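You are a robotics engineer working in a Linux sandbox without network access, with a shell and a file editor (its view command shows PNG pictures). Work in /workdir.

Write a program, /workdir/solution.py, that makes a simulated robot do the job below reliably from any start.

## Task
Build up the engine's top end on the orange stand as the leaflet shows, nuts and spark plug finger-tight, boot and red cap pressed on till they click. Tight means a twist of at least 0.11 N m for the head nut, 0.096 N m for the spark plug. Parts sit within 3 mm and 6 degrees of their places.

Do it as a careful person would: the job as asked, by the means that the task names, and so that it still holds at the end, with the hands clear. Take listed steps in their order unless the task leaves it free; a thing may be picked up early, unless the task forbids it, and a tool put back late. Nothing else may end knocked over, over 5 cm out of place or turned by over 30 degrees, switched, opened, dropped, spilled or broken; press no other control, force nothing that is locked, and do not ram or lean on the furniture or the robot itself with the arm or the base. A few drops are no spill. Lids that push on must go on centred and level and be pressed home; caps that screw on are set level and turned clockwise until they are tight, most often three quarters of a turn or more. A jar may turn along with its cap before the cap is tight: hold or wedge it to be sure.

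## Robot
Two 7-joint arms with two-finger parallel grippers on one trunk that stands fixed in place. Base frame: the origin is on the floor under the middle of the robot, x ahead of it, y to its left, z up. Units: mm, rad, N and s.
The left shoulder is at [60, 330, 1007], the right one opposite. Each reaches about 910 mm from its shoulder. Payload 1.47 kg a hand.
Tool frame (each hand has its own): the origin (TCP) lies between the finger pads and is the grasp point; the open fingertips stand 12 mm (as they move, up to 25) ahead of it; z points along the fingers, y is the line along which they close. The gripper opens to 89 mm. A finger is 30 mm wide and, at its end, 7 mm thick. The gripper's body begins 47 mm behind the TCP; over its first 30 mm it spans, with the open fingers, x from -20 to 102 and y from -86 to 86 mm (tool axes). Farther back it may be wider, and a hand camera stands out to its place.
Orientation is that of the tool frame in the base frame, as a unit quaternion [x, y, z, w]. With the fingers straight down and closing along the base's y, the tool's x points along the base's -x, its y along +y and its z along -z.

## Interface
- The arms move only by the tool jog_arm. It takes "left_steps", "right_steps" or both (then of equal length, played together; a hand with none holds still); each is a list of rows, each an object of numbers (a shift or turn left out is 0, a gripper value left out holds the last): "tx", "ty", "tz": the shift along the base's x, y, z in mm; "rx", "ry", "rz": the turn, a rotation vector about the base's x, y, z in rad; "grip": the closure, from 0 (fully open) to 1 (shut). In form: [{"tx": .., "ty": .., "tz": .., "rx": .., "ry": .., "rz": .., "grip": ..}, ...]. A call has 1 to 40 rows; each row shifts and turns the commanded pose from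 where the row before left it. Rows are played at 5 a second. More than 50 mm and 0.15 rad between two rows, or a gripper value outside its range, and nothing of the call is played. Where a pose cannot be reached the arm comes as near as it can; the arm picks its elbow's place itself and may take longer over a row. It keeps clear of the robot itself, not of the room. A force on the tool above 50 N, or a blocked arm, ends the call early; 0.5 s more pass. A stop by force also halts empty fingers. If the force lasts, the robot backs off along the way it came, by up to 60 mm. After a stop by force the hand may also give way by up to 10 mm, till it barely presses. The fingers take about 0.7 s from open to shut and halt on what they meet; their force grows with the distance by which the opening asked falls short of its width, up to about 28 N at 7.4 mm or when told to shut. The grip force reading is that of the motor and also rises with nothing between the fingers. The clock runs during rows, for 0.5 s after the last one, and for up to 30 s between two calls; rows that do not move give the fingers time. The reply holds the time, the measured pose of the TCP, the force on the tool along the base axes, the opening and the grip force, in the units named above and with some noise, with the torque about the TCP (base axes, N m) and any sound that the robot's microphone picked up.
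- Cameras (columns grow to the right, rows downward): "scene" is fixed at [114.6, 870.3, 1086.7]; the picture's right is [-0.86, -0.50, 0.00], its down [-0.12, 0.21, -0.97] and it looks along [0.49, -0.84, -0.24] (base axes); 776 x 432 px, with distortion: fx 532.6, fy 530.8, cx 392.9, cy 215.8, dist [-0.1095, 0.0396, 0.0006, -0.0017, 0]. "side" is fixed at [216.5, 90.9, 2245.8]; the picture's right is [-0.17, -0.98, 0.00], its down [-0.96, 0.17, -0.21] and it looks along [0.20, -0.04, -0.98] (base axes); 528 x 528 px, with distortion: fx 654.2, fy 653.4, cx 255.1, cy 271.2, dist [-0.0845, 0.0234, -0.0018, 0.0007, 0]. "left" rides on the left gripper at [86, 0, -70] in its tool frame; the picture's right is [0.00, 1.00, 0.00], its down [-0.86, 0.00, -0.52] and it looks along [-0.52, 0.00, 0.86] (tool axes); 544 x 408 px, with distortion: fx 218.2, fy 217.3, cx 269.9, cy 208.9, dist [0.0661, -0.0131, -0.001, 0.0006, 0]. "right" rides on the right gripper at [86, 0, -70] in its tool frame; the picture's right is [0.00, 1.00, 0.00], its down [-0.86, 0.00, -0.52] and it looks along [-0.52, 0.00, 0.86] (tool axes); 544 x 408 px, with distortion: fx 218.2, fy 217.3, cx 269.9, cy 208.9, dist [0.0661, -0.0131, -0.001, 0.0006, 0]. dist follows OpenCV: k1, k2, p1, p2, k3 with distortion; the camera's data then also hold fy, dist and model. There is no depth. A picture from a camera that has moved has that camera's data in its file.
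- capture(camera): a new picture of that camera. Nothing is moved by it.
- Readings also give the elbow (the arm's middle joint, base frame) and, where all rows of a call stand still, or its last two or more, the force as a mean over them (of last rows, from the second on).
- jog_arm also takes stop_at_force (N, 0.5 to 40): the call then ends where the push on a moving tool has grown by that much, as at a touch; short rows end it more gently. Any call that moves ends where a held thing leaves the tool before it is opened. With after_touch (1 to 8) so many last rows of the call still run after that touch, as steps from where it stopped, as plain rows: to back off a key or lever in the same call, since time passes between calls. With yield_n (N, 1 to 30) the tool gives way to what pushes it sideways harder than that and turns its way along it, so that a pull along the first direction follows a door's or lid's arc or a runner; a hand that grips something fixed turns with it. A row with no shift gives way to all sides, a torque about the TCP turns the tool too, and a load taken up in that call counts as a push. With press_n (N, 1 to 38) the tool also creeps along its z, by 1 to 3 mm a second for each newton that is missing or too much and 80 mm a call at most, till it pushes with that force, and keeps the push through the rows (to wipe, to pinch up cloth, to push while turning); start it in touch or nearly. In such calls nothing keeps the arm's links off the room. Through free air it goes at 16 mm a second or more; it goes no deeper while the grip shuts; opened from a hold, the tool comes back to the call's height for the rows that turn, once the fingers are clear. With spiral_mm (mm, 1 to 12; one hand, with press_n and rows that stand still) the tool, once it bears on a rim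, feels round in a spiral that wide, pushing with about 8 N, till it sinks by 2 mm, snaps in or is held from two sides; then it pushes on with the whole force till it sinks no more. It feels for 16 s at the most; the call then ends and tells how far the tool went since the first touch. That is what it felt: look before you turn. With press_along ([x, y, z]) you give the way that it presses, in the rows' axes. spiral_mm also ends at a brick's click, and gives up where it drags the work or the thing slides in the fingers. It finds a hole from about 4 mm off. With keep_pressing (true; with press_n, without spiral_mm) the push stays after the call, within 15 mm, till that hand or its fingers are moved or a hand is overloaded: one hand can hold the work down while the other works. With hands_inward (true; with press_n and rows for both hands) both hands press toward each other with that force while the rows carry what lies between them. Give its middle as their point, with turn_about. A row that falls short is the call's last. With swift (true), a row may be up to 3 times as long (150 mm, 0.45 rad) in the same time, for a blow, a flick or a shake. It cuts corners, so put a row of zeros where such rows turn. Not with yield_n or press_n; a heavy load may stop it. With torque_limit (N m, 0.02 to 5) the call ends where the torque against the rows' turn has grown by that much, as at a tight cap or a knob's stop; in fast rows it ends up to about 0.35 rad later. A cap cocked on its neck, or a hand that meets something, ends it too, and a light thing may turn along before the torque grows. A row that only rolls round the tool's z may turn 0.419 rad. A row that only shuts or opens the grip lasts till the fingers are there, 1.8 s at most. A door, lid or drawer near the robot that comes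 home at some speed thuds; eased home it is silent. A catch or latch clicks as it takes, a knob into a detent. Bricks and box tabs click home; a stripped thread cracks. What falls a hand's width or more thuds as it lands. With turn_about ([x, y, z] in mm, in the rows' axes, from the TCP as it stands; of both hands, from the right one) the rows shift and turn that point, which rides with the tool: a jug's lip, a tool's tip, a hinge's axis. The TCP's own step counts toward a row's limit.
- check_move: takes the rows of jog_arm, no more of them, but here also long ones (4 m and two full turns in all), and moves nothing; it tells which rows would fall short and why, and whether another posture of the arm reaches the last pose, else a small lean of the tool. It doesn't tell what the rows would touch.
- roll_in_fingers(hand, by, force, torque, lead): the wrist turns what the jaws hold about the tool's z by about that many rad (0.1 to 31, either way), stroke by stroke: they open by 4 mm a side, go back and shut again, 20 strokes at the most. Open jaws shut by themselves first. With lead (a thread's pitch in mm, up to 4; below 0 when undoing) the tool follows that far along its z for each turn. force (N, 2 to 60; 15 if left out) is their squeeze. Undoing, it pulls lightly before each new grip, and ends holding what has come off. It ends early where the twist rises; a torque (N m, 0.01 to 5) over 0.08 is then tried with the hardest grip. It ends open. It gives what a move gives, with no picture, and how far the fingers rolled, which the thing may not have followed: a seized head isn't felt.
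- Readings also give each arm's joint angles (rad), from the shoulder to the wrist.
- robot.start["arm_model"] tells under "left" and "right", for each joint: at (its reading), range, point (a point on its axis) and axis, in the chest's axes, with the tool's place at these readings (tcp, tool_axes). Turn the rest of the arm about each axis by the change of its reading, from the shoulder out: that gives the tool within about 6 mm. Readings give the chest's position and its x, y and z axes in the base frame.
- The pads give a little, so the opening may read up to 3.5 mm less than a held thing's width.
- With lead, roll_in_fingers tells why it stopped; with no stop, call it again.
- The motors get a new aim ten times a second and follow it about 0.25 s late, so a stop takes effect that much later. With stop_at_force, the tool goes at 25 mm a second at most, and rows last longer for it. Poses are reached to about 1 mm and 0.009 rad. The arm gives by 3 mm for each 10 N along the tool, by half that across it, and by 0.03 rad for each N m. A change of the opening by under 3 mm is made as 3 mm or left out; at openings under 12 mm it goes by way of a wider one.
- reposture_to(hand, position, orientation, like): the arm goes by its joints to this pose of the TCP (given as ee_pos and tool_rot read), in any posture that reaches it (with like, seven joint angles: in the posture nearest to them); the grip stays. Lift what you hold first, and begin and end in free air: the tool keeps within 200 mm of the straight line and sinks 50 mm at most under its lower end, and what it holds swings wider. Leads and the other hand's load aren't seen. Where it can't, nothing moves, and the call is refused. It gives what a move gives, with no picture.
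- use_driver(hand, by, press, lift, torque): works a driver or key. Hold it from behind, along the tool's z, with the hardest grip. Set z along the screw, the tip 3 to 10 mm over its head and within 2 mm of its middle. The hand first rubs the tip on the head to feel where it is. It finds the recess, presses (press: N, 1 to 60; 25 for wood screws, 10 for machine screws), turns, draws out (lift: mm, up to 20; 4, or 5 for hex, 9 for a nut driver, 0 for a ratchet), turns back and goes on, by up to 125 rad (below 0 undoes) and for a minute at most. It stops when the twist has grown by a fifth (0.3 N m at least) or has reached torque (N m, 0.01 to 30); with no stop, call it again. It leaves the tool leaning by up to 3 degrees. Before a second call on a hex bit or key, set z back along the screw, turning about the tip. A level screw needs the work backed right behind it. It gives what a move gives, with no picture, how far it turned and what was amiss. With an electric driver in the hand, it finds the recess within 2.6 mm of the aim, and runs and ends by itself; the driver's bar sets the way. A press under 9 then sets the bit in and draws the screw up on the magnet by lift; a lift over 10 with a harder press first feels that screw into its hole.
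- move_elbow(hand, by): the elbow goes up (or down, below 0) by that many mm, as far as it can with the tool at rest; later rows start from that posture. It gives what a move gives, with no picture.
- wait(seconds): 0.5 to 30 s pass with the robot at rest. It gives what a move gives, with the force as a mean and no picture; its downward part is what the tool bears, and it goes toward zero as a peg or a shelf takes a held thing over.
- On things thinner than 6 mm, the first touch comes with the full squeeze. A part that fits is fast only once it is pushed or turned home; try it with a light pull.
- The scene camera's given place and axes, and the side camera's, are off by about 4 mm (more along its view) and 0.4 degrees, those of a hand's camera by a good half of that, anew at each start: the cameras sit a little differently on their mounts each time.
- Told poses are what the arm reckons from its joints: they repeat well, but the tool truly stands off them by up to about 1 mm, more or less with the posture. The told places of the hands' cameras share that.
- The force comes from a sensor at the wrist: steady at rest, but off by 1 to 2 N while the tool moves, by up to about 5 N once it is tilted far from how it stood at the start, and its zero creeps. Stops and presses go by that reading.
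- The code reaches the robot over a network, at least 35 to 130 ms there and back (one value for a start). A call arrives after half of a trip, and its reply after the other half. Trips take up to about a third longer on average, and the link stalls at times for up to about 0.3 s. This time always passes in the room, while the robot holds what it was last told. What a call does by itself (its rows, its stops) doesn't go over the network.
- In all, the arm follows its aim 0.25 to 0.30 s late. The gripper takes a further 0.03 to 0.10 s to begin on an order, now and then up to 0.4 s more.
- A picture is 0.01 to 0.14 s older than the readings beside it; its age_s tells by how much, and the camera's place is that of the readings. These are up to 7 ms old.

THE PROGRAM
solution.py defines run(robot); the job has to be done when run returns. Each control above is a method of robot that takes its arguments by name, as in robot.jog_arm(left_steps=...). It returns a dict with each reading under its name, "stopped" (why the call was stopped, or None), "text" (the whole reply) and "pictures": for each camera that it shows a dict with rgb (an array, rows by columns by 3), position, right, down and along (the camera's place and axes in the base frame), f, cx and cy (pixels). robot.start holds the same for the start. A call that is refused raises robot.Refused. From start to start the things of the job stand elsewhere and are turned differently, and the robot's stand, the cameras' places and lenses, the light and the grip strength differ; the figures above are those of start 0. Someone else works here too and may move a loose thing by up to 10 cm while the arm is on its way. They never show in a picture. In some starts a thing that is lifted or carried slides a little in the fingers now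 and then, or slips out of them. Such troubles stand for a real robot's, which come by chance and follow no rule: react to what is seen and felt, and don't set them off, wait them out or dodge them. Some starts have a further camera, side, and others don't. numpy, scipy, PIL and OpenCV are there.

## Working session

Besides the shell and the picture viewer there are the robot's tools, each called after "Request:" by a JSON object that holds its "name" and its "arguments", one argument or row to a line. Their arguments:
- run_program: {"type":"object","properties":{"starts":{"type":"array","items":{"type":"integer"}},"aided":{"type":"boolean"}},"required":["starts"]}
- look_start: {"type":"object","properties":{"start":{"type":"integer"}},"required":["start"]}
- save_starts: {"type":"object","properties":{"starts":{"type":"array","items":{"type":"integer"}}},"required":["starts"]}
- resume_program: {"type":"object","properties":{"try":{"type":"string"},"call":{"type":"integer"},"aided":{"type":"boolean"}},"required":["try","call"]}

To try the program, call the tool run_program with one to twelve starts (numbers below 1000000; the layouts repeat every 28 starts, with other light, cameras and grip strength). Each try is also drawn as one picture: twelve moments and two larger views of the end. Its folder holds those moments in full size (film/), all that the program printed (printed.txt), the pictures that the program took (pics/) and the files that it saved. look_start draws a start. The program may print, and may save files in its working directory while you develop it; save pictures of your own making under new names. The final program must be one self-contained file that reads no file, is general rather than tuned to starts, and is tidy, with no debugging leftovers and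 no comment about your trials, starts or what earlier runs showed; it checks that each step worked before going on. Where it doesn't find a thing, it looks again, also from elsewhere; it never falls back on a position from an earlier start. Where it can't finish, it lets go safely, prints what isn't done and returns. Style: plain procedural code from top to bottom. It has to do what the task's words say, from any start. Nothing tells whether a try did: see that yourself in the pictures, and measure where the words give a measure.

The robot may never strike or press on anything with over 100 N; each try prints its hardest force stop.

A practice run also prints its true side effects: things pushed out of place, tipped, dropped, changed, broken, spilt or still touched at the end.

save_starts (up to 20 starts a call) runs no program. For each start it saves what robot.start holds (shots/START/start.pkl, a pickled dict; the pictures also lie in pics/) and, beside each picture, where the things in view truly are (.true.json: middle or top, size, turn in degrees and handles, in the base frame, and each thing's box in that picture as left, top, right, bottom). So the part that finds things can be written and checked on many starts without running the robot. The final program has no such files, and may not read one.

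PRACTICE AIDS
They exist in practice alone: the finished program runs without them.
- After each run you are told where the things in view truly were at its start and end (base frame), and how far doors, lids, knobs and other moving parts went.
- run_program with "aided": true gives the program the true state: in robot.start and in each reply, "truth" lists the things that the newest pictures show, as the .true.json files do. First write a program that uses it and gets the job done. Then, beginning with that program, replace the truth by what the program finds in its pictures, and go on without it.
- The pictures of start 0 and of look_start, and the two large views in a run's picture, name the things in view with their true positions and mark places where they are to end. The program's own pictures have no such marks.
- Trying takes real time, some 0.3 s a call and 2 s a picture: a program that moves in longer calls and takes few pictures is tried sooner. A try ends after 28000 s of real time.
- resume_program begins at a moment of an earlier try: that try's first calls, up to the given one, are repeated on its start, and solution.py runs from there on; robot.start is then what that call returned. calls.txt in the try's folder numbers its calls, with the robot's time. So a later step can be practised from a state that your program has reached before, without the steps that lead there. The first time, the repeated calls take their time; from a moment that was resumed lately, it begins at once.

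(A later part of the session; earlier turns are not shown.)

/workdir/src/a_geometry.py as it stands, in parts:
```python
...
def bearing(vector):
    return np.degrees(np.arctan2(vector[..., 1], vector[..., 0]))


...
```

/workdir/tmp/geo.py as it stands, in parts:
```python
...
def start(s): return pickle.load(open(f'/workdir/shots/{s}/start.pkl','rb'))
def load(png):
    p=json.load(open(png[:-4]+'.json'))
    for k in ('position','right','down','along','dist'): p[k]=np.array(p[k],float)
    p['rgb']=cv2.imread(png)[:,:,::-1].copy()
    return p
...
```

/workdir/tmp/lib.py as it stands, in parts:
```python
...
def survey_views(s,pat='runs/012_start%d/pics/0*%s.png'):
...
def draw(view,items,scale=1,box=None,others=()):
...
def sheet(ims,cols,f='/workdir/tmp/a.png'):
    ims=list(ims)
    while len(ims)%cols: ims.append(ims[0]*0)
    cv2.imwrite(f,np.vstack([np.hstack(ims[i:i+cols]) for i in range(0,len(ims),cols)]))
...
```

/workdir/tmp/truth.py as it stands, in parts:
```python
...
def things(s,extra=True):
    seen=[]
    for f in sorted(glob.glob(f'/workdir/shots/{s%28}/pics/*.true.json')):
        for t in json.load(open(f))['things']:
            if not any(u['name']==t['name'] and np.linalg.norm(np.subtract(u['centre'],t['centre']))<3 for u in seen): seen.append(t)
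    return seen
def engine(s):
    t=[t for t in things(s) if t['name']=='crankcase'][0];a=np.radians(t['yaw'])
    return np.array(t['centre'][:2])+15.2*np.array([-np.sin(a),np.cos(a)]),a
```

```bash
cd /workdir; cat tmp/lib.py tmp/t1.py; cat dev/x1.py
```

```text
import sys,glob,json,pickle,time
sys.path.insert(0,'/workdir/tmp')
for _f in sorted(glob.glob('/workdir/src/[a-z]_*.py')): exec(compile(open(_f).read(),_f,'exec'))
import geo,truth as TR
np.set_printoptions(precision=2,suppress=True,linewidth=200)
def toolpose(st,h): return frame(st[h+'_ee_pos'],Rotation.from_quat(st[h+'_tool_rot']).as_matrix())
def survey_views(s,pat='runs/012_start%d/pics/0*%s.png'):
    st=geo.start(s);V=[]
    for h in HANDS:
        P=[geo.load(f) for f in sorted(glob.glob('/workdir/'+pat%(s,h)))]
        told=np.linalg.inv(toolpose(st,h))@told_eye(st['pictures'][h])
        m=true_mount(P,told,88.8);cast=np.median([colour_cast(p['rgb']) for p in P[1:]],0)
        for p in P[1:]:
            tool=told_eye(p)@np.linalg.inv(told)
            v=make_view(p,tool@m,cast,[thing('hand',tool,model(finger_solids(88.8)))]);v['rgb']=p['rgb'];v['fix']=np.linalg.inv(told)@m;V.append(v)
    return V
def draw(view,items,scale=1,box=None,others=()):
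    im=view['rgb'][:,:,::-1];o=np.zeros(2)
    if box is not None:
        c,r=box;im=cv2.getRectSubPix(np.ascontiguousarray(im),(2*r+1,2*r+1),(float(c[0]),float(c[1])));o=np.array(c)-r
    im=cv2.resize(im,None,fx=scale,fy=scale,interpolation=cv2.INTER_CUBIC);im=(255*(im/255.)**.8).astype(np.uint8)
    for it in items:
        if not it['model']['edges']: 
            for b in it['model']['solids']: cv2.polylines(im,[cv2.convexHull(((pixels(view,carry(it['pose'],b['corners']))-o+.5)*scale-.5).round().astype(np.int32))],True,(255,255,0),1)
            continue
        p=edge_points(view,it['model'],it['pose'],others)[0]
        for u in (pixels(view,carry(it['pose'],p))-o+.5)*scale-.5: cv2.circle(im,tuple(u.round().astype(int).tolist()),1 if scale>2.5 else 0,(255,0,255),-1)
    return im
def closeup(view,it,half,out=260,others=()):
    m=middle_of(it);r=int(half*218/np.linalg.norm(m-view['eye'][:3,3]))
    im=draw(view,[it],out/(2*r+1),(pixels(view,m[None])[0],r),others);return cv2.resize(im,(out,out))
def sheet(ims,cols,f='/workdir/tmp/a.png'):
    ims=list(ims)
    while len(ims)%cols: ims.append(ims[0]*0)
    cv2.imwrite(f,np.vstack([np.hstack(ims[i:i+cols]) for i in range(0,len(ims),cols)]))
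NAMES={'barrel':'cylinder barrel','head':'cylinder head','base gasket':'base gasket','head gasket':'head gasket','nut':'head nut','washer':'copper washer','dowel':'hollow dowel','plug':'spark plug','boot':'plug boot','cap':'filler cap'}
def views_from(s,files):
    st=geo.start(s%28 if s<28 else s%28);M={};V=[]
    for h in HANDS:
        P=[geo.load(f) for f in sorted(glob.glob('/workdir/runs/012_start%d/pics/0*%s.png'%(s,h)))]
        told=np.linalg.inv(toolpose(st,h))@told_eye(st['pictures'][h]);M[h]=told,true_mount(P,told,88.8),np.median([colour_cast(p['rgb']) for p in P[1:]],0)
    for f in files:
        p=geo.load(f);told,m,cast=M['left' if 'left' in f.split('/')[-1] else 'right'];tool=told_eye(p)@np.linalg.inv(told)
        v=make_view(p,tool@m,cast,[thing('hand',tool,model(finger_solids(88.8)))]);v['rgb']=p['rgb'];v['f']=f;V.append(v)
    return V
from lib import *
def one(s,V,EV):
    t0=time.time();pose,sc=find_engine(EV,740,np.array([300,-250]),np.array([1000,450]));e,a=TR.engine(s)
    print('start',s,'engine',pose[:3,3]-np.r_[e,740],wrapped(bearing(pose[:3,0])-np.degrees(a)).round(1),round(sc,2))
    E=thing('engine',pose);low=np.round(pose[:2,3])-[400,620];high=low+[760,1240];W={'bench':740,'boards':find_boards(V,E,low,high),'low':low,'high':high,'engine':E}
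    known=[E];T=TR.things(s);L=[]
    for k,w in WANTED.items():
        F=detect(W,k,V,known,w[0]+1);o=[]
        for i,it in enumerate(F):
            m=middle_of(it)+(it['pose'][:3,0]*6 if k=='barrel' else 0);c=[t for t in T if t['name']==NAMES.get(k)];t=min(c,key=lambda t:np.linalg.norm(t['centre']-m)) if c else None
            tilt=np.degrees(np.arccos(it['pose'][2,2]));x='(%d)'%(100*it['score']) if i>=w[0] else '%d'%(100*it['score'])
            if t and np.linalg.norm(m-t['centre'])<15:
                d=m-t['centre'];da=wrapped(bearing(it['pose'][:3,2])-t['yaw']+90) if k=='nut' else wrapped(bearing(it['pose'][:3,0])-t['yaw'])
                da={'barrel':da,'nut':da,'head':wrapped(2*da)/2}.get(k,wrapped(4*da)/4 if 'gask' in k else 0)
                if np.abs(d).max()>2.5: x+=' d%s'%d.round()
                if abs(tilt-t['tilt'])>6: x+=' t%d/%d'%(tilt,t['tilt'])
                if abs(da)>5: x+=' a%d'%da
            elif k in('dowel','washer','barrel','head','base gasket','head gasket') and i<w[0]: x+=' FALSE%s'%m.round()
            elif k in('plug','boot') and abs(tilt-90)>12: x+=' t%d'%tilt
            o.append(x)
        L.append(k+' '+','.join(o));known+=F[:w[0]]
    W['clutter']=find_clutter(W,V,known);L+=['%s%s'%(c['kind'],(c['model']['corners'].min(0)[:2]-e).round()) for c in W['clutter']]+['B%d %.2f %.1f'%(b['model'] is BOARDS[1],b['score'],bearing(b['pose'][:3,0])) for b in W['boards']]
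    print('   ',' | '.join(L),'%.0fs'%(time.time()-t0))
    pickle.dump((W,known),open(f'/workdir/tmp/w{s}.pkl','wb'))
if __name__=='__main__':
  for s in map(int,sys.argv[1:]): V=survey_views(s);one(s,V,V[4:6])
import numpy as np, cv2, pickle, os, time
from scipy.spatial.transform import Rotation as Rot
np.set_printoptions(precision=2,suppress=True,linewidth=200)
S={};RB=[None]
LOG=open('log.txt','a',buffering=1)
def log(*a): print(*a,file=LOG)
def upd(r):
    S.update({k:v for k,v in r.items() if k!='pictures'}); return r
def pose(h): return np.array(S[h+'_ee_pos']), Rot.from_quat(S[h+'_tool_rot']).as_matrix()
def rz(a): return Rot.from_euler('z',a,degrees=True).as_matrix()
def ry(a): return Rot.from_euler('y',a,degrees=True).as_matrix()
DOWN=np.diag([-1.,1,-1])
def tool(camaz,lean=0):
    "camera toward azimuth camaz; lean>0: camera on top"
    return rz(camaz)@ry(-lean)@np.diag([1.,-1,-1])
def extra(r):
    return ' | '.join(l for l in r['text'].split('\n') if not l.startswith(('left_','right_','time','chest','left joints','right joints'))).split('; the commanded')[0]
def show(h,r,tag=''):
    log(tag,S['time'],pose(h)[0],'F',S[h+'_ft_force'],'M',S[h+'_moment'],'op',S[h+'_opening'],S[h+'_gripper_force'],extra(r))
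def jog(h,rows,tag='',**kw):
    r=upd(RB[0].jog_arm(**{h+'_steps':rows},**kw))
    if tag is not None: show(h,r,tag)
    return r
def row(d=(0,0,0),w=(0,0,0),**k): return dict(zip(('tx','ty','tz','rx','ry','rz'),map(float,np.r_[d,w])),**k)
def move(h,p,R=None,op=None,step=45,tag=None,**kw):
    p0,R0=pose(h)
    if R is None: R=R0
    if p is None: p=p0
    d=np.array(p,float)-p0; w=Rot.from_matrix(R@R0.T).as_rotvec()
    n=int(min(40,max(1,np.ceil(np.linalg.norm(d)/step),np.ceil(np.linalg.norm(w)/0.14))))
    rw=row(d/n,w/n)
    if op is not None: rw['grip']=float(np.clip(1-op/89,0,1))
    r=jog(h,[rw]*n,tag,**kw)
    e=pose(h)[0]-p
    if np.linalg.norm(e)>8 and tag is None: show(h,r,f'SHORT {e} {S[h+"_joint angles"]}')
    return r
def fine(h,p,R=None):
    R=pose(h)[1] if R is None else R
    move(h,p,R);move(h,p,R)
def rel(h,d,**kw): return move(h,pose(h)[0]+d,**kw)
def grip(h,op,tag='grip'): return jog(h,[{'grip':float(np.clip(1-op/89,0,1))}],tag)
def cap(c): return RB[0].capture(camera=c)['pictures'][c]
def wait(h,tag='wait'):
    r=upd(RB[0].wait(seconds=0.5));show(h,r,tag)
def tip(op): return 25-13*(op/89)**2
def truth(n): return [t for t in RB[0].capture(camera='side')['truth'] if t['name']==n]
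def turn(h,p,azs,lean=0):
    for a in azs[:-1]: move(h,p,tool(a))
    move(h,p,tool(azs[-1],lean))
ENG=[678.0,-9.4,-84.]
def engine(x,y,z=0): return np.r_[ENG[:2],z]+rz(ENG[2])@[x,y,0]
def q(R): return [float(v) for v in Rot.from_matrix(R).as_quat()]
def repost(h,p,R):
    r=upd(RB[0].reposture_to(hand=h,position=[float(v) for v in p],orientation=q(R)));show(h,r,'repost');log(S[h+'_joint angles'])
def tr(*names):
    T=RB[0].capture(camera='side')['truth']
    for t in T:
        if t['name'] in names: log('   T',t['name'],t['centre'],t['yaw'],t['tilt'],t['foot_top_z'])
    return [t for t in T if t['name'] in names]
def drag(d):
    L='left';move('right',[400,-350,1080])
    turn(L,[560,50,1000],[270,6],10)
    R=tool(6,10);p=engine(0,0,858)
    grip(L,62,None);fine(L,engine(0,0,945),R);move(L,p,R,step=10,stop_at_force=8)
    grip(L,0,None);rel(L,d,step=10);grip(L,62,None);ENG[:2]=pose(L)[0][:2];rel(L,[0,0,110]);log('engine',ENG);tr('crankcase')
```

```bash
cd /workdir; cat tmp/truth.py tmp/geo.py | head -80; ls runs
```

```text
import json,glob,numpy as np
def things(s,extra=True):
    seen=[]
    for f in sorted(glob.glob(f'/workdir/shots/{s%28}/pics/*.true.json')):
        for t in json.load(open(f))['things']:
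            if not any(u['name']==t['name'] and np.linalg.norm(np.subtract(u['centre'],t['centre']))<3 for u in seen): seen.append(t)
    return seen
def engine(s):
    t=[t for t in things(s) if t['name']=='crankcase'][0];a=np.radians(t['yaw'])
    return np.array(t['centre'][:2])+15.2*np.array([-np.sin(a),np.cos(a)]),a
import numpy as np, cv2, pickle, json
def K(p): return np.array([[p['f'],0,p['cx']],[0,p['fy'],p['cy']],[0,0,1.]])
def Rc(p): return np.array([p['right'],p['down'],p['along']],float)
def rays(p,uv):
    n=cv2.undistortPoints(np.asarray(uv,float).reshape(-1,1,2),K(p),np.asarray(p['dist'],float)).reshape(-1,2)
    d=np.c_[n,np.ones(len(n))]@Rc(p)
    return d/np.linalg.norm(d,axis=1,keepdims=True)
def onz(p,uv,z):
    d=rays(p,uv); o=np.asarray(p['position'],float)
    return o+d*((z-o[2])/d[:,2])[:,None]
def proj(p,P):
    c=(np.asarray(P,float).reshape(-1,3)-p['position'])@Rc(p).T
    return cv2.projectPoints(c,np.zeros(3),np.zeros(3),K(p),np.asarray(p['dist'],float))[0].reshape(-1,2)
def tri(obs):
    A=np.zeros((3,3));b=np.zeros(3)
    for p,uv in obs:
        d=rays(p,[uv])[0];M=np.eye(3)-np.outer(d,d);A+=M;b+=M@np.asarray(p['position'],float)
    return np.linalg.solve(A,b)
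def start(s): return pickle.load(open(f'/workdir/shots/{s}/start.pkl','rb'))
def load(png):
    p=json.load(open(png[:-4]+'.json'))
    for k in ('position','right','down','along','dist'): p[k]=np.array(p[k],float)
    p['rgb']=cv2.imread(png)[:,:,::-1].copy()
    return p
def plane(p,o,ex,ey,hw,hh,sc,grid=10):
    """picture resampled on the plane through o, ex to the right, ey up"""
    u=np.arange(-hw*sc,hw*sc+1)/sc;v=np.arange(hh*sc,-hh*sc-1,-1)/sc
    U,V=np.meshgrid(u,v);P=np.array(o)+U[...,None]*np.array(ex)+V[...,None]*np.array(ey)
    uv=proj(p,P.reshape(-1,3)).reshape(*U.shape,2).astype(np.float32)
    im=cv2.remap(p['rgb'][:,:,::-1],uv[...,0],uv[...,1],cv2.INTER_CUBIC)
    im=(255*(im/255.)**0.8).astype(np.uint8)
    if grid:
        o2=im.copy()
        for k in range(-(hw//grid)*grid,hw+1,grid):
            x=int((k+hw)*sc);cv2.line(o2,(x,0),(x,im.shape[0]),(255,255,0),1);cv2.putText(im,str(k),(x+2,12),0,.4,(255,0,255),1)
        for k in range(-(hh//grid)*grid,hh+1,grid):
            y=int((hh-k)*sc);cv2.line(o2,(0,y),(im.shape[1],y),(255,255,0),1);cv2.putText(im,str(k),(0,y-2),0,.4,(255,0,255),1)
        im=cv2.addWeighted(im,.7,o2,.3,0)
    return im
def ax(a): a=np.radians(a);return np.array([np.cos(a),np.sin(a),0]),np.array([-np.sin(a),np.cos(a),0])
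003_start1
004_start0
005_start0
006_start0
006_start23
006_start3
006_start5
006_start6
006_start8
007_start0
007_start28
007_start56
008_start0
008_start28
008_start56
008_start84
009_start0
009_start28
009_start56
010_start0
011_start0
012_start0
012_start1
012_start10
012_start11
012_start2
012_start3
012_start4
012_start5
012_start6
012_start7
012_start8
012_start9
013_start0
```

View /workdir/start0/pics/000_side.png

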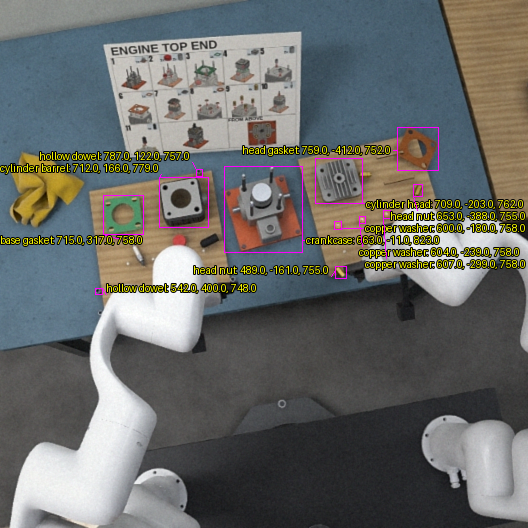

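```bash
cd /workdir; tail -70 solution.py; echo ------; cut -c1-230 runs/013_start0/log.txt | tail -70; ls runs/013_start0 runs/013_start0/pics | head -60
```

```text
    if tag is not None: show(h,r,tag)
    return r
def row(d=(0,0,0),w=(0,0,0),**k): return dict(zip(('tx','ty','tz','rx','ry','rz'),map(float,np.r_[d,w])),**k)
def move(h,p,R=None,op=None,step=45,tag=None,**kw):
    p0,R0=pose(h)
    if R is None: R=R0
    if p is None: p=p0
    d=np.array(p,float)-p0; w=Rot.from_matrix(R@R0.T).as_rotvec()
    n=int(min(40,max(1,np.ceil(np.linalg.norm(d)/step),np.ceil(np.linalg.norm(w)/0.14))))
    rw=row(d/n,w/n)
    if op is not None: rw['grip']=float(np.clip(1-op/89,0,1))
    r=jog(h,[rw]*n,tag,**kw)
    e=pose(h)[0]-p
    if np.linalg.norm(e)>8 and tag is None: show(h,r,f'SHORT {e} {S[h+"_joint angles"]}')
    return r
def fine(h,p,R=None):
    R=pose(h)[1] if R is None else R
    move(h,p,R);move(h,p,R)
def rel(h,d,**kw): return move(h,pose(h)[0]+d,**kw)
def grip(h,op,tag='grip'): return jog(h,[{'grip':float(np.clip(1-op/89,0,1))}],tag)
def cap(c): return RB[0].capture(camera=c)['pictures'][c]
def wait(h,tag='wait'):
    r=upd(RB[0].wait(seconds=0.5));show(h,r,tag)
def tip(op): return 25-13*(op/89)**2
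def truth(n): return [t for t in RB[0].capture(camera='side')['truth'] if t['name']==n]
def turn(h,p,azs,lean=0):
    for a in azs[:-1]: move(h,p,tool(a))
    move(h,p,tool(azs[-1],lean))
ENG=[678.0,-9.4,-84.]
def engine(x,y,z=0): return np.r_[ENG[:2],z]+rz(ENG[2])@[x,y,0]
def q(R): return [float(v) for v in Rot.from_matrix(R).as_quat()]
def repost(h,p,R):
    r=upd(RB[0].reposture_to(hand=h,position=[float(v) for v in p],orientation=q(R)));show(h,r,'repost');log(S[h+'_joint angles'])
def tr(*names):
    T=RB[0].capture(camera='side')['truth']
    for t in T:
        if t['name'] in names: log('   T',t['name'],t['centre'],t['yaw'],t['tilt'],t['foot_top_z'])
    return [t for t in T if t['name'] in names]
def drag(d):
    L='left';move('right',[400,-350,1080])
    turn(L,[560,50,1000],[270,6],10)
    R=tool(6,10);p=engine(0,0,858)
    grip(L,62,None);fine(L,engine(0,0,945),R);move(L,p,R,step=10,stop_at_force=8)
    grip(L,0,None);rel(L,d,step=10);grip(L,62,None);ENG[:2]=pose(L)[0][:2];rel(L,[0,0,110]);log('engine',ENG);tr('crankcase')

def down(h,z,f=2.5,step=3,tag='down'): return move(h,np.r_[pose(h)[0][:2],z],step=step,stop_at_force=f,tag=tag)
def screw(p,op,lim):
    L='left';R=tool(-30);move(L,p+[0,0,60],R);grip(L,op,None);fine(L,p+[0,0,40],R);down(L,p[2],3,5)
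    for i in range(10):
        a=2.7-S['left_joint angles'][6];n=int(np.ceil(abs(a)/0.418))
        if i%2: 
            n=int(np.ceil(abs(a)/0.6))
            try: jog(L,[row(w=(0,0,a/n))]*n,'back swift',swift=True)
            except RB[0].Refused as e:
                log(e);n=int(np.ceil(abs(a)/0.418));jog(L,[row(w=(0,0,a/n))]*n,'back')
        else: jog(L,[row(w=(0,0,a/n))]*n,'back')
        log(S['left_joint angles']);grip(L,0,'shut')
        r=jog(L,[row(w=(0,0,-0.415))]*13,'fwd',torque_limit=lim);log(S['left_joint angles'],time.time()-T0)
        if r['stopped']: break
        grip(L,op,None)
    for i in range(4): jog(L,[row(w=(0,0,-0.05))]*3,'more')
    grip(L,op);tr('head nut','spark plug');rel(L,[0,0,60])
T0=time.time()
def run(robot):
    RB[0]=robot;upd(robot.wait(seconds=0.5))
    L,Rr='left','right';ENG[:]=[592.4,-5.7,-85.6]
    move(L,engine(0,0,1020),tool(-30))
    screw(engine(32,-32,907.5+25),23,0.12)
    move(L,engine(0,0,1020),tool(-30))
    screw(engine(0,0,908.5+25),27,0.12)
------
back 722.7 [562.9 -40.5 932.3] F [-0.8, -0.1, -0.2] M [0.01, -0.13, 0.0] op 23.1 0.1 
[0.977, 0.611, -0.483, 1.36, 0.281, 1.239, 2.4]
shut 723.8 [562.8 -40.7 932.5] F [-0.9, -0.5, -0.1] M [0.01, -0.14, 0.0] op 13.2 27.8 
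fwd 726.2 [562.9 -40.8 931.9] F [-0.7, -0.8, 0.2] M [0.01, -0.14, -0.17] op 13.2 27.8 stopped in row 10 (left hand): the torque grew by the amount asked
[0.593, 0.564, 0.056, 1.368, -0.03, 1.211, -0.583] 343.8995244503021
more 727.5 [562.7 -40.2 931.9] F [-0.8, -0.5, -0.2] M [0.05, -0.13, 0.26] op 13.7 28.1 
more 728.8 [562.8 -39.8 932.1] F [-0.8, -0.4, -0.2] M [0.03, -0.11, 0.19] op 14.5 27.6 
more 730.1 [562.8 -39.9 932.1] F [-1.2, -0.1, -0.2] M [0.01, -0.21, 0.13] op 14.7 27.7 
more 731.4 [562.9 -39.8 932.1] F [-1.2, 0.1, 0.1] M [0.01, -0.19, 0.08] op 14.7 28.0 
grip 732.5 [562.9 -39.8 932.1] F [-0.8, 0.0, -0.2] M [-0.01, -0.13, 0.01] op 22.9 0.1 
   T head nut [563.0, -40.0, 907.0] 45.0 0 [893.0, 921.0]
   T head nut [653.0, -388.0, 755.0] 55.0 90 [749.0, 762.0]
   T head nut [627.0, -35.0, 907.0] 50.0 0 [893.0, 921.0]
   T head nut [713.0, -272.0, 755.0] -8.0 90 [749.0, 762.0]
   T spark plug [592.0, -6.0, 927.0] -2.0 0 [898.0, 957.0]
down 743.1 [592.2  -5.6 933.1] F [-0.9, 0.0, -0.2] M [-0.01, -0.14, 0.01] op 26.9 0.1 
back 745.3 [592.1  -5.3 933.9] F [-1.0, -0.1, -0.1] M [0.02, -0.15, 0.0] op 26.9 0.1 
[0.913, 0.627, -0.503, 1.339, 0.3, 1.246, 2.548]
shut 746.4 [591.8  -5.6 933.5] F [-1.9, -0.4, -0.1] M [0.02, -0.14, 0.0] op 16.0 27.7 
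fwd 749.7 [591.7  -5.8 932.8] F [-3.3, -1.0, 0.1] M [0.0, -0.17, -0.01] op 16.0 28.3 
[0.293, 0.614, 0.389, 1.328, -0.234, 1.248, -2.559] 411.2480490207672
row 1 steps farther than a row can; nothing moved
back 754.3 [592.6  -5.2 933.3] F [-0.7, -0.2, -0.1] M [0.02, -0.11, 0.02] op 26.9 0.0 
[0.901, 0.628, -0.487, 1.333, 0.291, 1.248, 2.416]
shut 755.4 [592.   -5.7 934.1] F [-2.3, -0.9, 0.5] M [-0.01, -0.1, 0.01] op 16.0 27.8 
fwd 758.8 [592.3  -6.  933.3] F [-3.3, -0.7, 0.0] M [0.01, -0.14, 0.02] op 16.0 28.0 
[0.257, 0.625, 0.443, 1.325, -0.267, 1.253, -2.677] 439.869868516922
back 763.2 [592.5  -5.3 933.4] F [-1.1, 0.1, -0.2] M [-0.01, -0.18, 0.01] op 26.9 0.0 
[0.902, 0.627, -0.49, 1.335, 0.293, 1.246, 2.405]
shut 764.5 [592.2  -5.7 933.3] F [-1.6, -1.0, 0.0] M [0.0, -0.13, 0.01] op 16.0 28.0 
fwd 767.8 [592.   -6.  932.4] F [-3.1, -0.9, -0.1] M [0.01, -0.16, 0.02] op 16.0 28.1 
[0.262, 0.623, 0.435, 1.328, -0.265, 1.25, -2.69] 473.54066920280457
row 1 steps farther than a row can; nothing moved
back 772.3 [592.5  -5.5 933.6] F [-0.8, -0.2, -0.1] M [0.01, -0.14, 0.0] op 26.9 0.1 
[0.885, 0.621, -0.464, 1.333, 0.278, 1.244, 2.407]
shut 773.6 [592.3  -5.7 933.8] F [-1.9, -0.9, 0.0] M [-0.01, -0.15, 0.0] op 16.0 28.3 
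fwd 778.1 [592.   -6.2 932.9] F [-0.8, -0.9, -1.8] M [-0.02, -0.19, -0.01] op 16.0 27.5 
[0.272, 0.618, 0.419, 1.328, -0.251, 1.246, -2.7] 526.8539175987244
back 783.3 [592.1  -5.8 933.8] F [-1.2, 0.0, 0.2] M [-0.01, -0.19, 0.0] op 26.9 0.0 
[0.894, 0.625, -0.476, 1.333, 0.288, 1.248, 2.405]
shut 784.4 [592.1  -5.7 933.3] F [-2.0, 0.0, 0.0] M [-0.01, -0.13, 0.01] op 16.0 27.8 
fwd 788.5 [592.   -6.2 932.5] F [-0.8, -0.4, -2.3] M [-0.05, -0.18, 0.0] op 16.0 27.7 
[0.251, 0.627, 0.45, 1.326, -0.272, 1.251, -2.683] 580.7393200397491
row 1 steps farther than a row can; nothing moved
back 793.8 [592.5  -4.7 933.6] F [-1.2, 0.0, -0.5] M [0.01, -0.2, 0.0] op 26.9 0.1 
[0.895, 0.623, -0.478, 1.337, 0.286, 1.244, 2.393]
shut 795.1 [591.8  -5.  933.2] F [-1.5, 0.0, -0.1] M [0.0, -0.13, -0.02] op 16.0 28.0 
fwd 799.2 [591.3  -5.6 932.1] F [-3.5, -1.0, 0.0] M [0.02, -0.13, 0.02] op 16.0 27.9 
[0.255, 0.621, 0.445, 1.332, -0.267, 1.248, -2.704] 635.3135540485382
back 803.6 [592.6  -5.1 933.7] F [-0.6, -0.2, 0.0] M [0.03, -0.11, 0.01] op 26.9 0.0 
[0.88, 0.627, -0.459, 1.325, 0.274, 1.255, 2.412]
shut 804.6 [592.2  -5.7 933.7] F [-0.8, -0.6, -0.2] M [0.01, -0.14, 0.0] op 16.0 28.1 
fwd 808.0 [592.  -6. 933.] F [-3.2, -1.3, 0.1] M [0.02, -0.16, 0.02] op 16.0 28.3 
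[0.267, 0.623, 0.428, 1.325, -0.257, 1.251, -2.695] 679.4460430145264
row 1 steps farther than a row can; nothing moved
back 812.5 [592.5  -4.9 934.1] F [-1.1, 0.3, 0.0] M [-0.06, -0.17, 0.02] op 26.9 0.0 
[0.887, 0.62, -0.466, 1.339, 0.279, 1.243, 2.412]
shut 813.6 [592.   -5.2 933.9] F [-1.8, 0.0, -0.1] M [-0.03, -0.15, 0.0] op 16.0 28.1 
fwd 815.0 [592.7  -5.1 933.7] F [-0.5, 0.3, 0.0] M [-0.01, -0.15, -0.03] op 16.0 27.6 stopped in row 4 (left hand): the torque grew by the amount asked
[0.808, 0.604, -0.354, 1.337, 0.213, 1.236, 1.651] 703.9934599399567
more 816.3 [592.8  -5.1 933.7] F [-0.7, -0.1, 0.1] M [0.0, -0.15, 0.26] op 16.0 28.0 
more 817.5 [593.2  -4.7 933.5] F [-0.7, 0.1, 0.0] M [-0.02, -0.16, 0.27] op 17.2 27.8 
more 818.8 [592.6  -5.5 933.7] F [1.3, -1.8, 0.0] M [-0.05, -0.16, 0.23] op 18.1 28.0 
more 820.1 [592.5  -5.6 933.7] F [1.1, -1.9, 0.0] M [-0.01, -0.2, 0.16] op 18.5 28.1 
grip 821.2 [592.   -4.7 933.8] F [-0.9, -0.2, 0.0] M [0.02, -0.14, 0.02] op 27.3 0.0 
   T head nut [563.0, -40.0, 907.0] 45.0 0 [893.0, 921.0]
   T head nut [653.0, -388.0, 755.0] 55.0 90 [749.0, 762.0]
   T head nut [627.0, -35.0, 907.0] 50.0 0 [893.0, 921.0]
   T head nut [713.0, -272.0, 755.0] -8.0 90 [749.0, 762.0]
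   T spark plug [592.0, -6.0, 921.0] 3.0 0 [892.0, 951.0]
runs/013_start0:
calls.txt
film
film.png
log.txt
pics
printed.txt
solution.py

runs/013_start0/pics:
361_side.json
361_side.png
415_side.json
415_side.png
466_side.json
466_side.png
```

```bash
cd /workdir/tmp; cat > v2.py <<'E'
from lib import *
V=survey_views(0)
print(len(V))
sheet([cv2.resize(v['rgb'][:,:,::-1],(408,306)) for v in V[:12]],4)
for v in V: print(v['eye'][:3,3].round(), v['eye'][:3,2].round(2))
E
OMP_NUM_THREADS=1 python v2.py
```

```text
10
[ 495.  369. 1032.] [ 0. -0. -1.]
[705. 368. 973.] [ 0.  0. -1.]
[706. 181. 972.] [-0. -0. -1.]
[496. 175. 973.] [-0.01  0.   -1.  ]
[ 524.  -10. 1037.] [-0.  0. -1.]
[ 693.  -13. 1038.] [ 0. -0. -1.]
[ 493. -392. 1000.] [-0.01  0.   -1.  ]
[ 703. -391.  971.] [-0.   -0.01 -1.  ]
[ 703. -202.  971.] [-0. -0. -1.]
[ 494. -201.  970.] [-0.  0. -1.]
```

View /workdir/tmp/a.png

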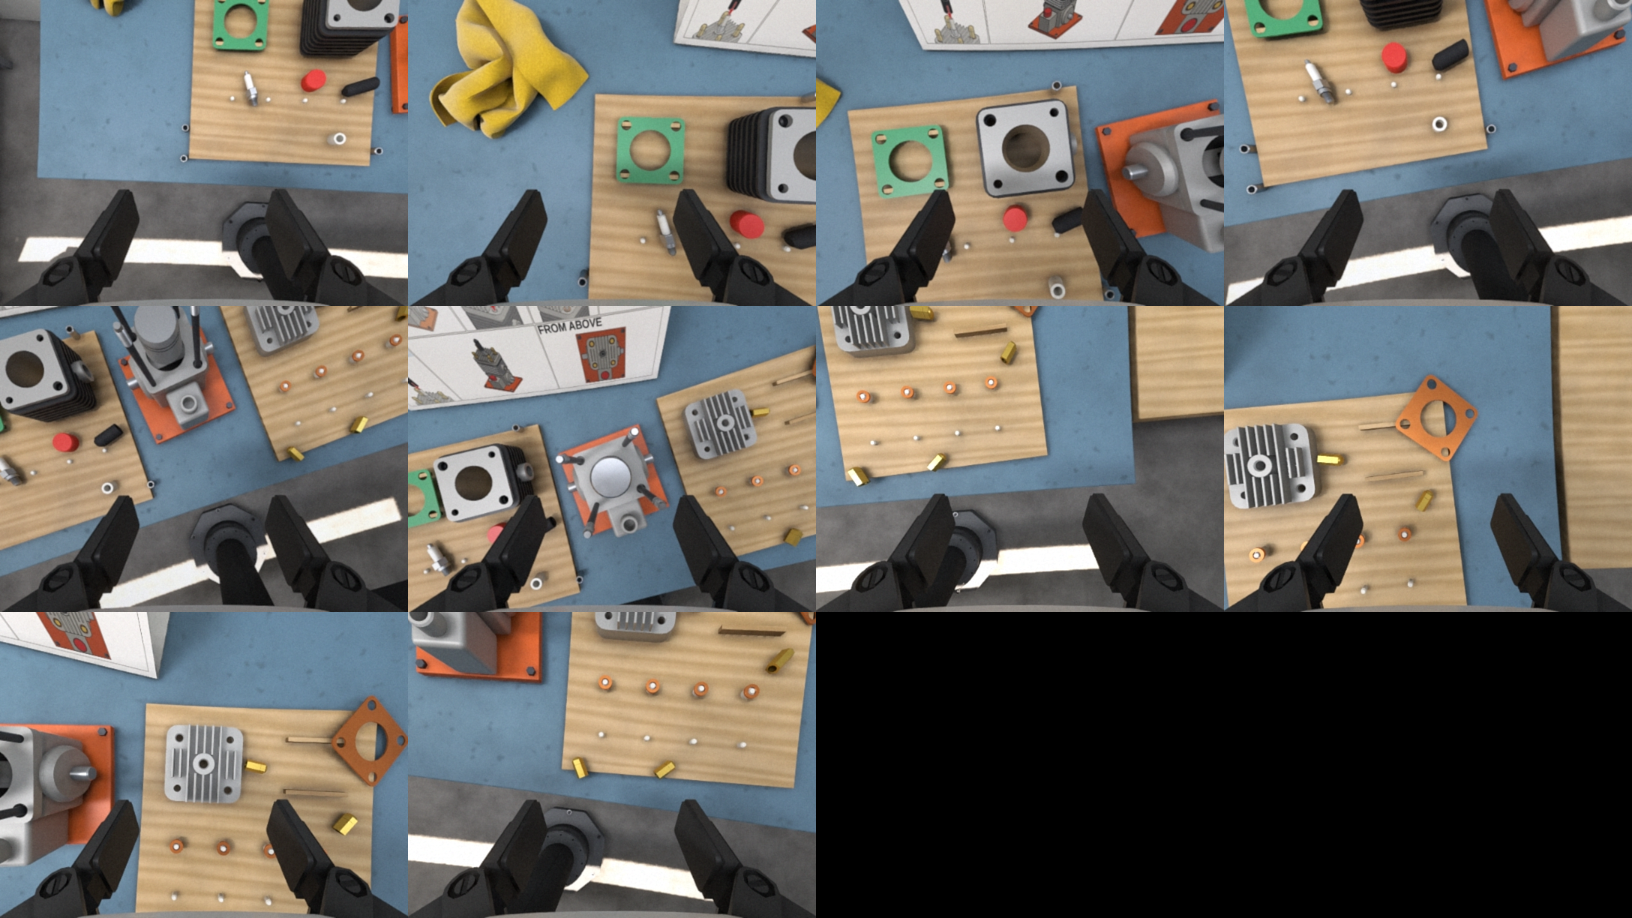

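```bash
cd /workdir/tmp; cat > v2.py <<'E'
from lib import *
ims=[]
for s in (0,9,11):
    V=survey_views(s);W,known=pickle.load(open(f'w{s}.pkl','rb'))
    b=[b for b in W['boards'] if len(b['model']['solids'])>10][0]
    print(b['pose'][:3,3],bearing(b['pose'][:3,0]),b['score'],W['engine']['pose'][:3,3])
    for v in (V[8],V[9],V[6]): ims.append(draw(v,[b],1))
sheet(ims,3)
E
OMP_NUM_THREADS=1 python v2.py
```

```text
[ 642.17 -277.25  739.71] 3.297312545720583 0.3971434859263903 [678.8   -9.64 740.33]
[ 519.18 -145.07  739.94] -1.9211642161574973 0.43067708187691645 [636.39 126.06 739.63]
[ 636.5  -181.27  739.97] 1.1071989796738764 0.4031383835584124 [732.94  73.69 739.62]
```

View /workdir/tmp/a.png

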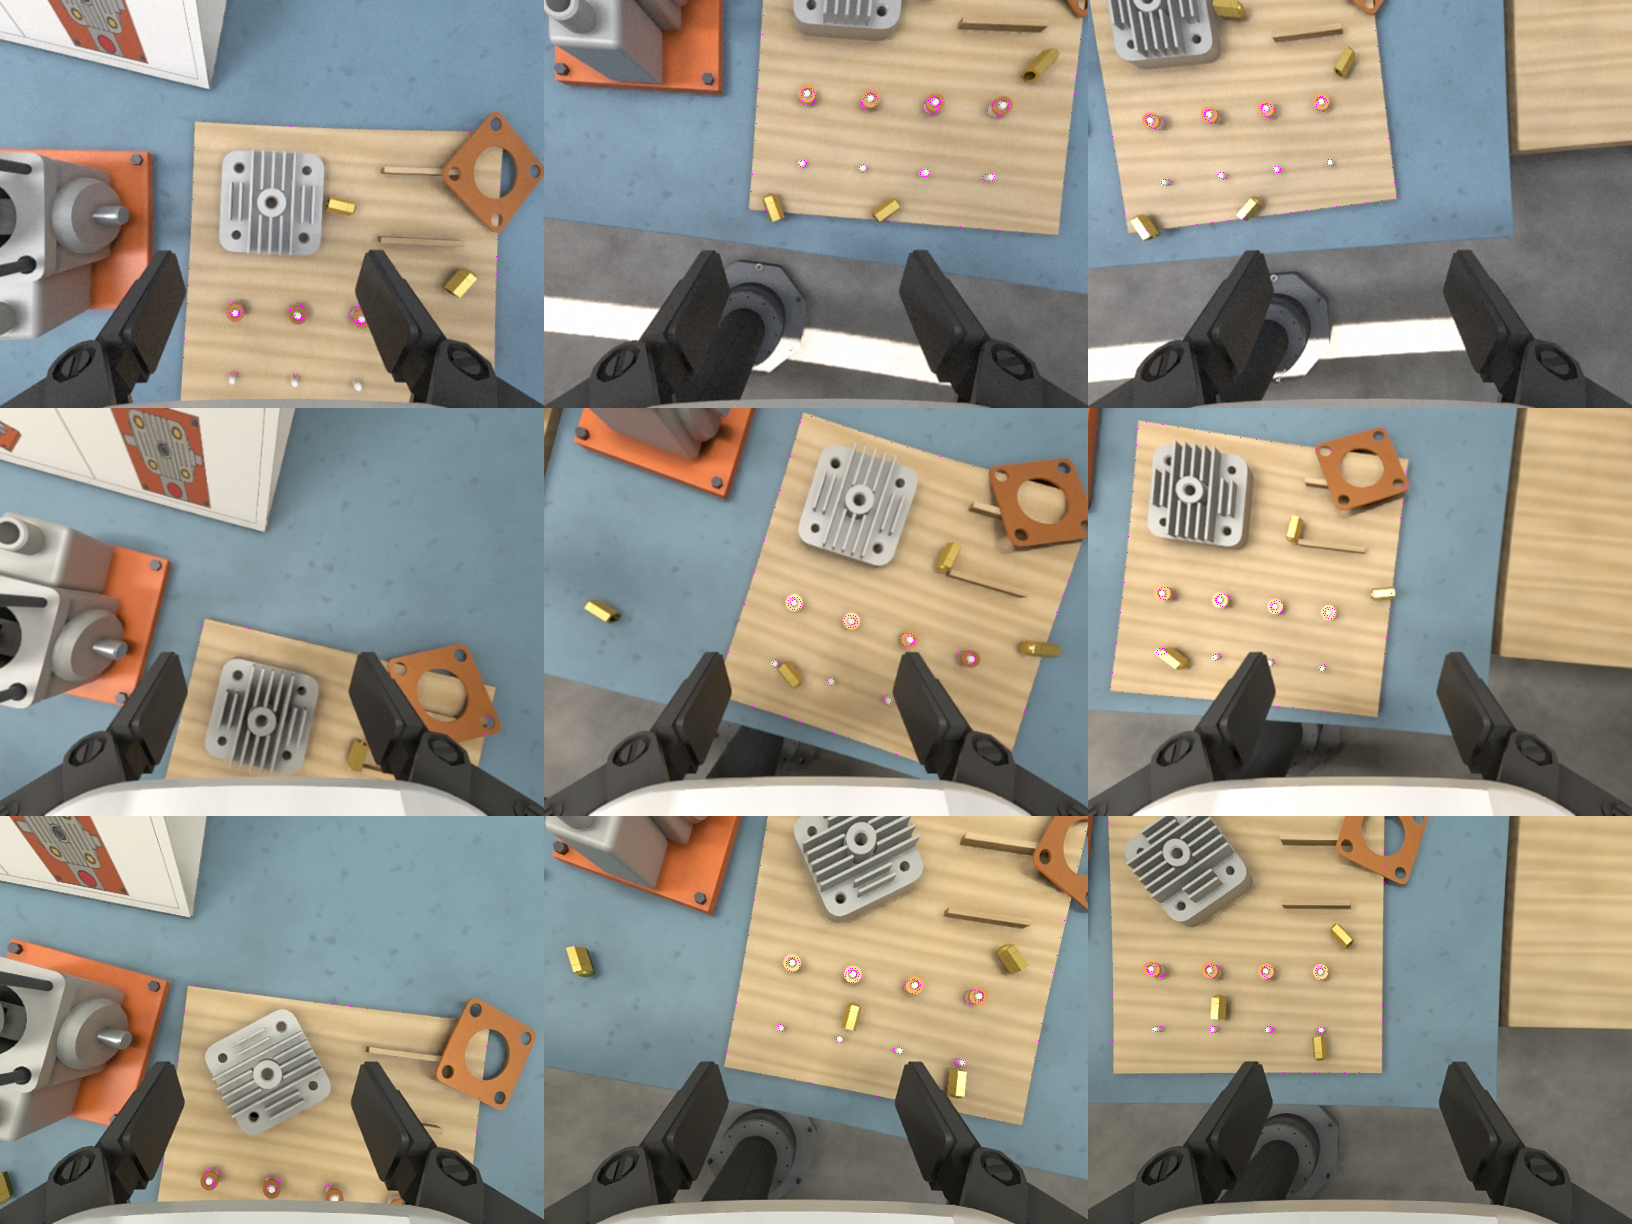

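```bash
cd /workdir; grep -h -E "^(down|spiral|press|touch|snap|lower)" runs/009_start0/log.txt runs/010_start0/log.txt runs/011_start0/log.txt | cut -c1-260 | head -50; grep -h -o "would fall short.*" -r runs/*/log.txt runs/*/printed.txt | cut -c1-400| head -4; python - <<'E'
import sys;sys.path.insert(0,'/workdir/tmp')
import truth as TR,geo,numpy as np
print([[t['centre'][2] for t in TR.things(s) if t['name']=='crankcase'][0] for s in range(28)])
print([round(np.degrees(TR.engine(s)[1])) for s in range(28)])
for s in (0,5,9,20): 
    st=geo.start(s);print(st['chest position'],st['left_ee_pos'],st['right_ee_pos'],st['left_joint angles'][6],st['right_joint angles'][6])
print(st['arm_model']['left'])
E
```

```text
touch 45.8 [520.6 -14.  832. ] F [0.1, 0.0, 0.4] M [0.0, 0.01, -0.01] op 30.9 28.0 stopped in row 13 (left hand): the force on the tool changed by as much as was asked
press 50.6 [521.  -14.1 826.7] F [0.1, -0.3, 0.5] M [0.04, 0.04, 0.0] op 30.9 28.0 the left tool went since the first touch: [-0.1, -0.1, -4.2] | heard: snap | stopped in row 8 (left hand): it sank and bears again, or is held from two sides
touch 74.2 [564.9 -41.2 937.9] F [0.9, -0.8, -0.5] M [0.01, -0.02, 0.0] op 12.0 28.0 stopped in row 5 (left hand): the force on the tool changed by as much as was asked
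spiral 97.5 [563.2 -40.1 860.5] F [7.5, -8.3, -0.3] M [-0.15, -0.17, -0.01] op 12.0 27.4 the left tool went since the first touch: [-1.7, 1.1, 0.2]
down 98.7 [562.6 -39.4 860.1] F [-1.7, 0.6, 0.2] M [0.01, 0.08, -0.01] op 12.0 27.8 stopped in row 3 (left hand): the force on the tool changed by as much as was asked
touch 116.9 [621.6  29.  939.4] F [-0.6, 0.0, -0.1] M [0.03, -0.02, -0.01] op 12.0 27.6 stopped in row 4 (left hand): the force on the tool changed by as much as was asked
spiral 125.6 [620.2  30.1 860.2] F [-0.2, 0.0, 0.0] M [0.0, -0.03, -0.01] op 12.0 27.8 the left tool went since the first touch: [-1.3, 0.7, -79.4]
down 127.1 [620.1  30.1 880.3] F [0.0, -0.2, -0.3] M [0.01, -0.02, -0.01] op 12.0 27.9 
spiral 160.2 [592.1  -4.3 829.1] F [0.7, -0.2, 0.3] M [0.04, -0.05, 0.01] op 86.1 27.8 the left tool went since the first touch: [-0.5, 0.6, -4.9] | stopped in row 4 (left hand): it sank and bears again, or is held from two sides
spiral 194.3 [559.7  -8.6 895.2] F [0.6, 0.4, -6.5] M [-0.01, 0.1, 0.04] op 26.9 27.9 the left tool went since the first touch: [-1.7, 0.7, -80.4]
down 219.8 [562.8 -40.  916.4] F [-0.3, 0.1, 0.0] M [-0.05, -0.08, 0.0] op 12.0 27.8 
down 237.3 [616.4  32.3 937.2] F [-0.8, 0.5, -0.2] M [-0.03, -0.06, 0.0] op 12.0 28.0 stopped in row 5 (left hand): the force on the tool changed by as much as was asked
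spiral 245.3 [616.9  31.5 905.5] F [-0.5, 0.3, 0.4] M [-0.04, -0.09, 0.0] op 12.0 27.9 the left tool went since the first touch: [0.2, -0.4, -31.9] | stopped in row 2 (left hand): it sank and bears again, or is held from two sides
down 276.6 [592.6  -5.3 908.1] F [-0.5, -0.1, -2.3] M [0.09, -0.02, 0.0] op 78.3 27.6 stopped in row 14 (right hand): the force on the tool changed by as much as was asked
down 296.0 [626.4 -34.9 927.8] F [0.0, -0.3, 1.3] M [0.05, -0.02, 0.0] op 16.8 27.5 stopped in row 7 (right hand): the force on the tool changed by as much as was asked
down 316.0 [563.  -39.5 927.9] F [-0.3, -0.3, 0.9] M [0.08, -0.04, -0.01] op 16.8 27.8 stopped in row 8 (right hand): the force on the tool changed by as much as was asked
down 336.2 [622.1  29.2 935.3] F [-0.5, -0.1, 0.9] M [-0.01, -0.06, 0.0] op 0.0 22.0 stopped in row 4 (right hand): the force on the tool changed by as much as was asked
down 360.0 [616.5 -52.2 931.9] F [0.6, 1.4, 4.9] M [-0.52, 0.31, 0.0] op 14.7 27.6 stopped in row 7 (right hand): the force on the tool changed by as much as was asked
spiral 365.1 [616.2 -52.1 931.9] F [-0.8, 1.3, 5.4] M [-0.52, 0.34, -0.05] op 14.7 27.7 the right tool went since the first touch: [-0.2, 0.2, 0.0] | stopped in row 2 (right hand): it sank and bears again, or is held from two sides
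down 389.4 [547.7 -53.  930.7] F [-0.1, 1.6, 5.3] M [-0.46, 0.55, -0.18] op 14.7 27.9 stopped in row 8 (right hand): the force on the tool changed by as much as was asked
spiral 394.4 [547.9 -53.1 930.7] F [-0.9, 1.6, 5.8] M [-0.44, 0.58, -0.19] op 14.7 27.5 the right tool went since the first touch: [0.2, -0.1, 0.0] | stopped in row 2 (right hand): it sank and bears again, or is held from two sides
down 408.3 [626.4 -35.  940.6] F [-0.2, 0.2, 0.1] M [-0.03, -0.05, 0.0] op 26.0 0.1 
down 605.7 [591.3  13.1 944.1] F [3.0, 0.5, 0.2] M [-0.13, -0.01, -0.08] op 10.5 27.8 stopped in row 9 (left hand): the force on the tool changed by as much as was asked
spiral 623.0 [592.   13.1 944.1] F [4.1, -2.3, 3.0] M [-0.12, 0.0, 0.02] op 10.5 28.2 the left tool went since the first touch: [0.8, 0.0, -0.1]
down 635.8 [592.4  -5.6 956.1] F [-0.4, -0.1, 0.0] M [0.01, -0.07, 0.0] op 23.9 0.1 
down 831.6 [576.    3.2 949.6] F [0.1, 0.4, 0.4] M [-0.08, -0.08, -0.02] op 19.5 28.0 stopped in row 20 (left hand): the force on the tool changed by as much as was asked
spiral 849.0 [576.1   3.3 948.9] F [-2.9, 1.3, 7.8] M [-0.15, -0.15, -0.02] op 19.5 28.0 the left tool went since the first touch: [0.1, 0.2, -0.3]
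would fall short: row 1 (row 1: the arm is stretched; short by 124.0 mm and 0.0 rad; no clear posture reaches the last pose from here)
would fall short: row 2 (row 2: joint 7 at its end (1 is at the shoulder); short by 0.0 mm and 1.71 rad; another posture of the arm reaches the last pose)', 'right hand would fall short': 'row 2 (row 2: joint 7 at its end (1 is at the shoulder); short by 0.0 mm and 1.71 rad; another posture of the arm reaches the last pose)', 'pictures': {}}
[823.0, 823.0, 823.0, 823.0, 823.0, 823.0, 823.0, 823.0, 823.0, 823.0, 823.0, 823.0, 823.0, 823.0, 823.0, 823.0, 823.0, 823.0, 823.0, 823.0, 823.0, 823.0, 823.0, 823.0, 823.0, 823.0, 823.0, 823.0]
[-84, -93, -79, 169, -180, 94, -88, -88, -90, 87, 98, -97, -89, -87, -103, -86, -92, -18, -86, -78, -92, -101, -83, -91, 92, -105, 6, 92]
[0.0, -0.2, 1006.9] [432.4, 164.6, 1036.8] [421.6, -190.8, 1072.8] -2.669 -2.431
[0.1, -0.1, 1007.1] [412.0, 210.4, 1061.2] [419.5, -195.4, 1052.0] -2.716 -2.419
[-0.0, 0.1, 1007.1] [427.2, 177.4, 1065.6] [362.8, -148.6, 1114.5] -2.684 -2.429
[-0.1, -0.1, 1006.9] [443.3, 276.7, 1018.6] [363.6, -144.9, 1093.5] -2.592 -2.44
{'at': [1.28543, -0.57666, -0.9266, 2.17957, -0.46164, 1.35839, -2.59216], 'range': [[-3.05433, 3.05433], [-2.02458, 2.05949], [-3.05433, 3.05433], [-0.05236, 3.15905], [-3.05433, 3.05433], [-1.65806, 3.10669], [-3.05433, 3.05433]], 'point': [[60.0, 330.0, 0.0], [60.0, 330.0, 0.0], [15.0, 483.3, 245.6], [62.8, 469.7, 262.8], [378.7, 316.6, 258.4], [378.7, 316.6, 258.4], [443.5, 276.8, 161.4]], 'axis': [[0.0, 0.0, -1.0], [0.9596, 0.2815, 0.0], [0.1535, -0.5231, -0.8383], [0.3876, 0.8123, -0.4359], [-0.8334, 0.5108, 0.2109], [0.5225, 0.8526, -0.0005], [0.0003, 0.0004, 1.0]], 'slides': [False, False, False, False, False, False, False], 'tcp': [443.5, 276.8,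 11.6], 'tool_axes': [[-1.0, 0.0003, 0.0003], [0.0003, 1.0, -0.0004], [-0.0003, -0.0004, -1.0]]}
```

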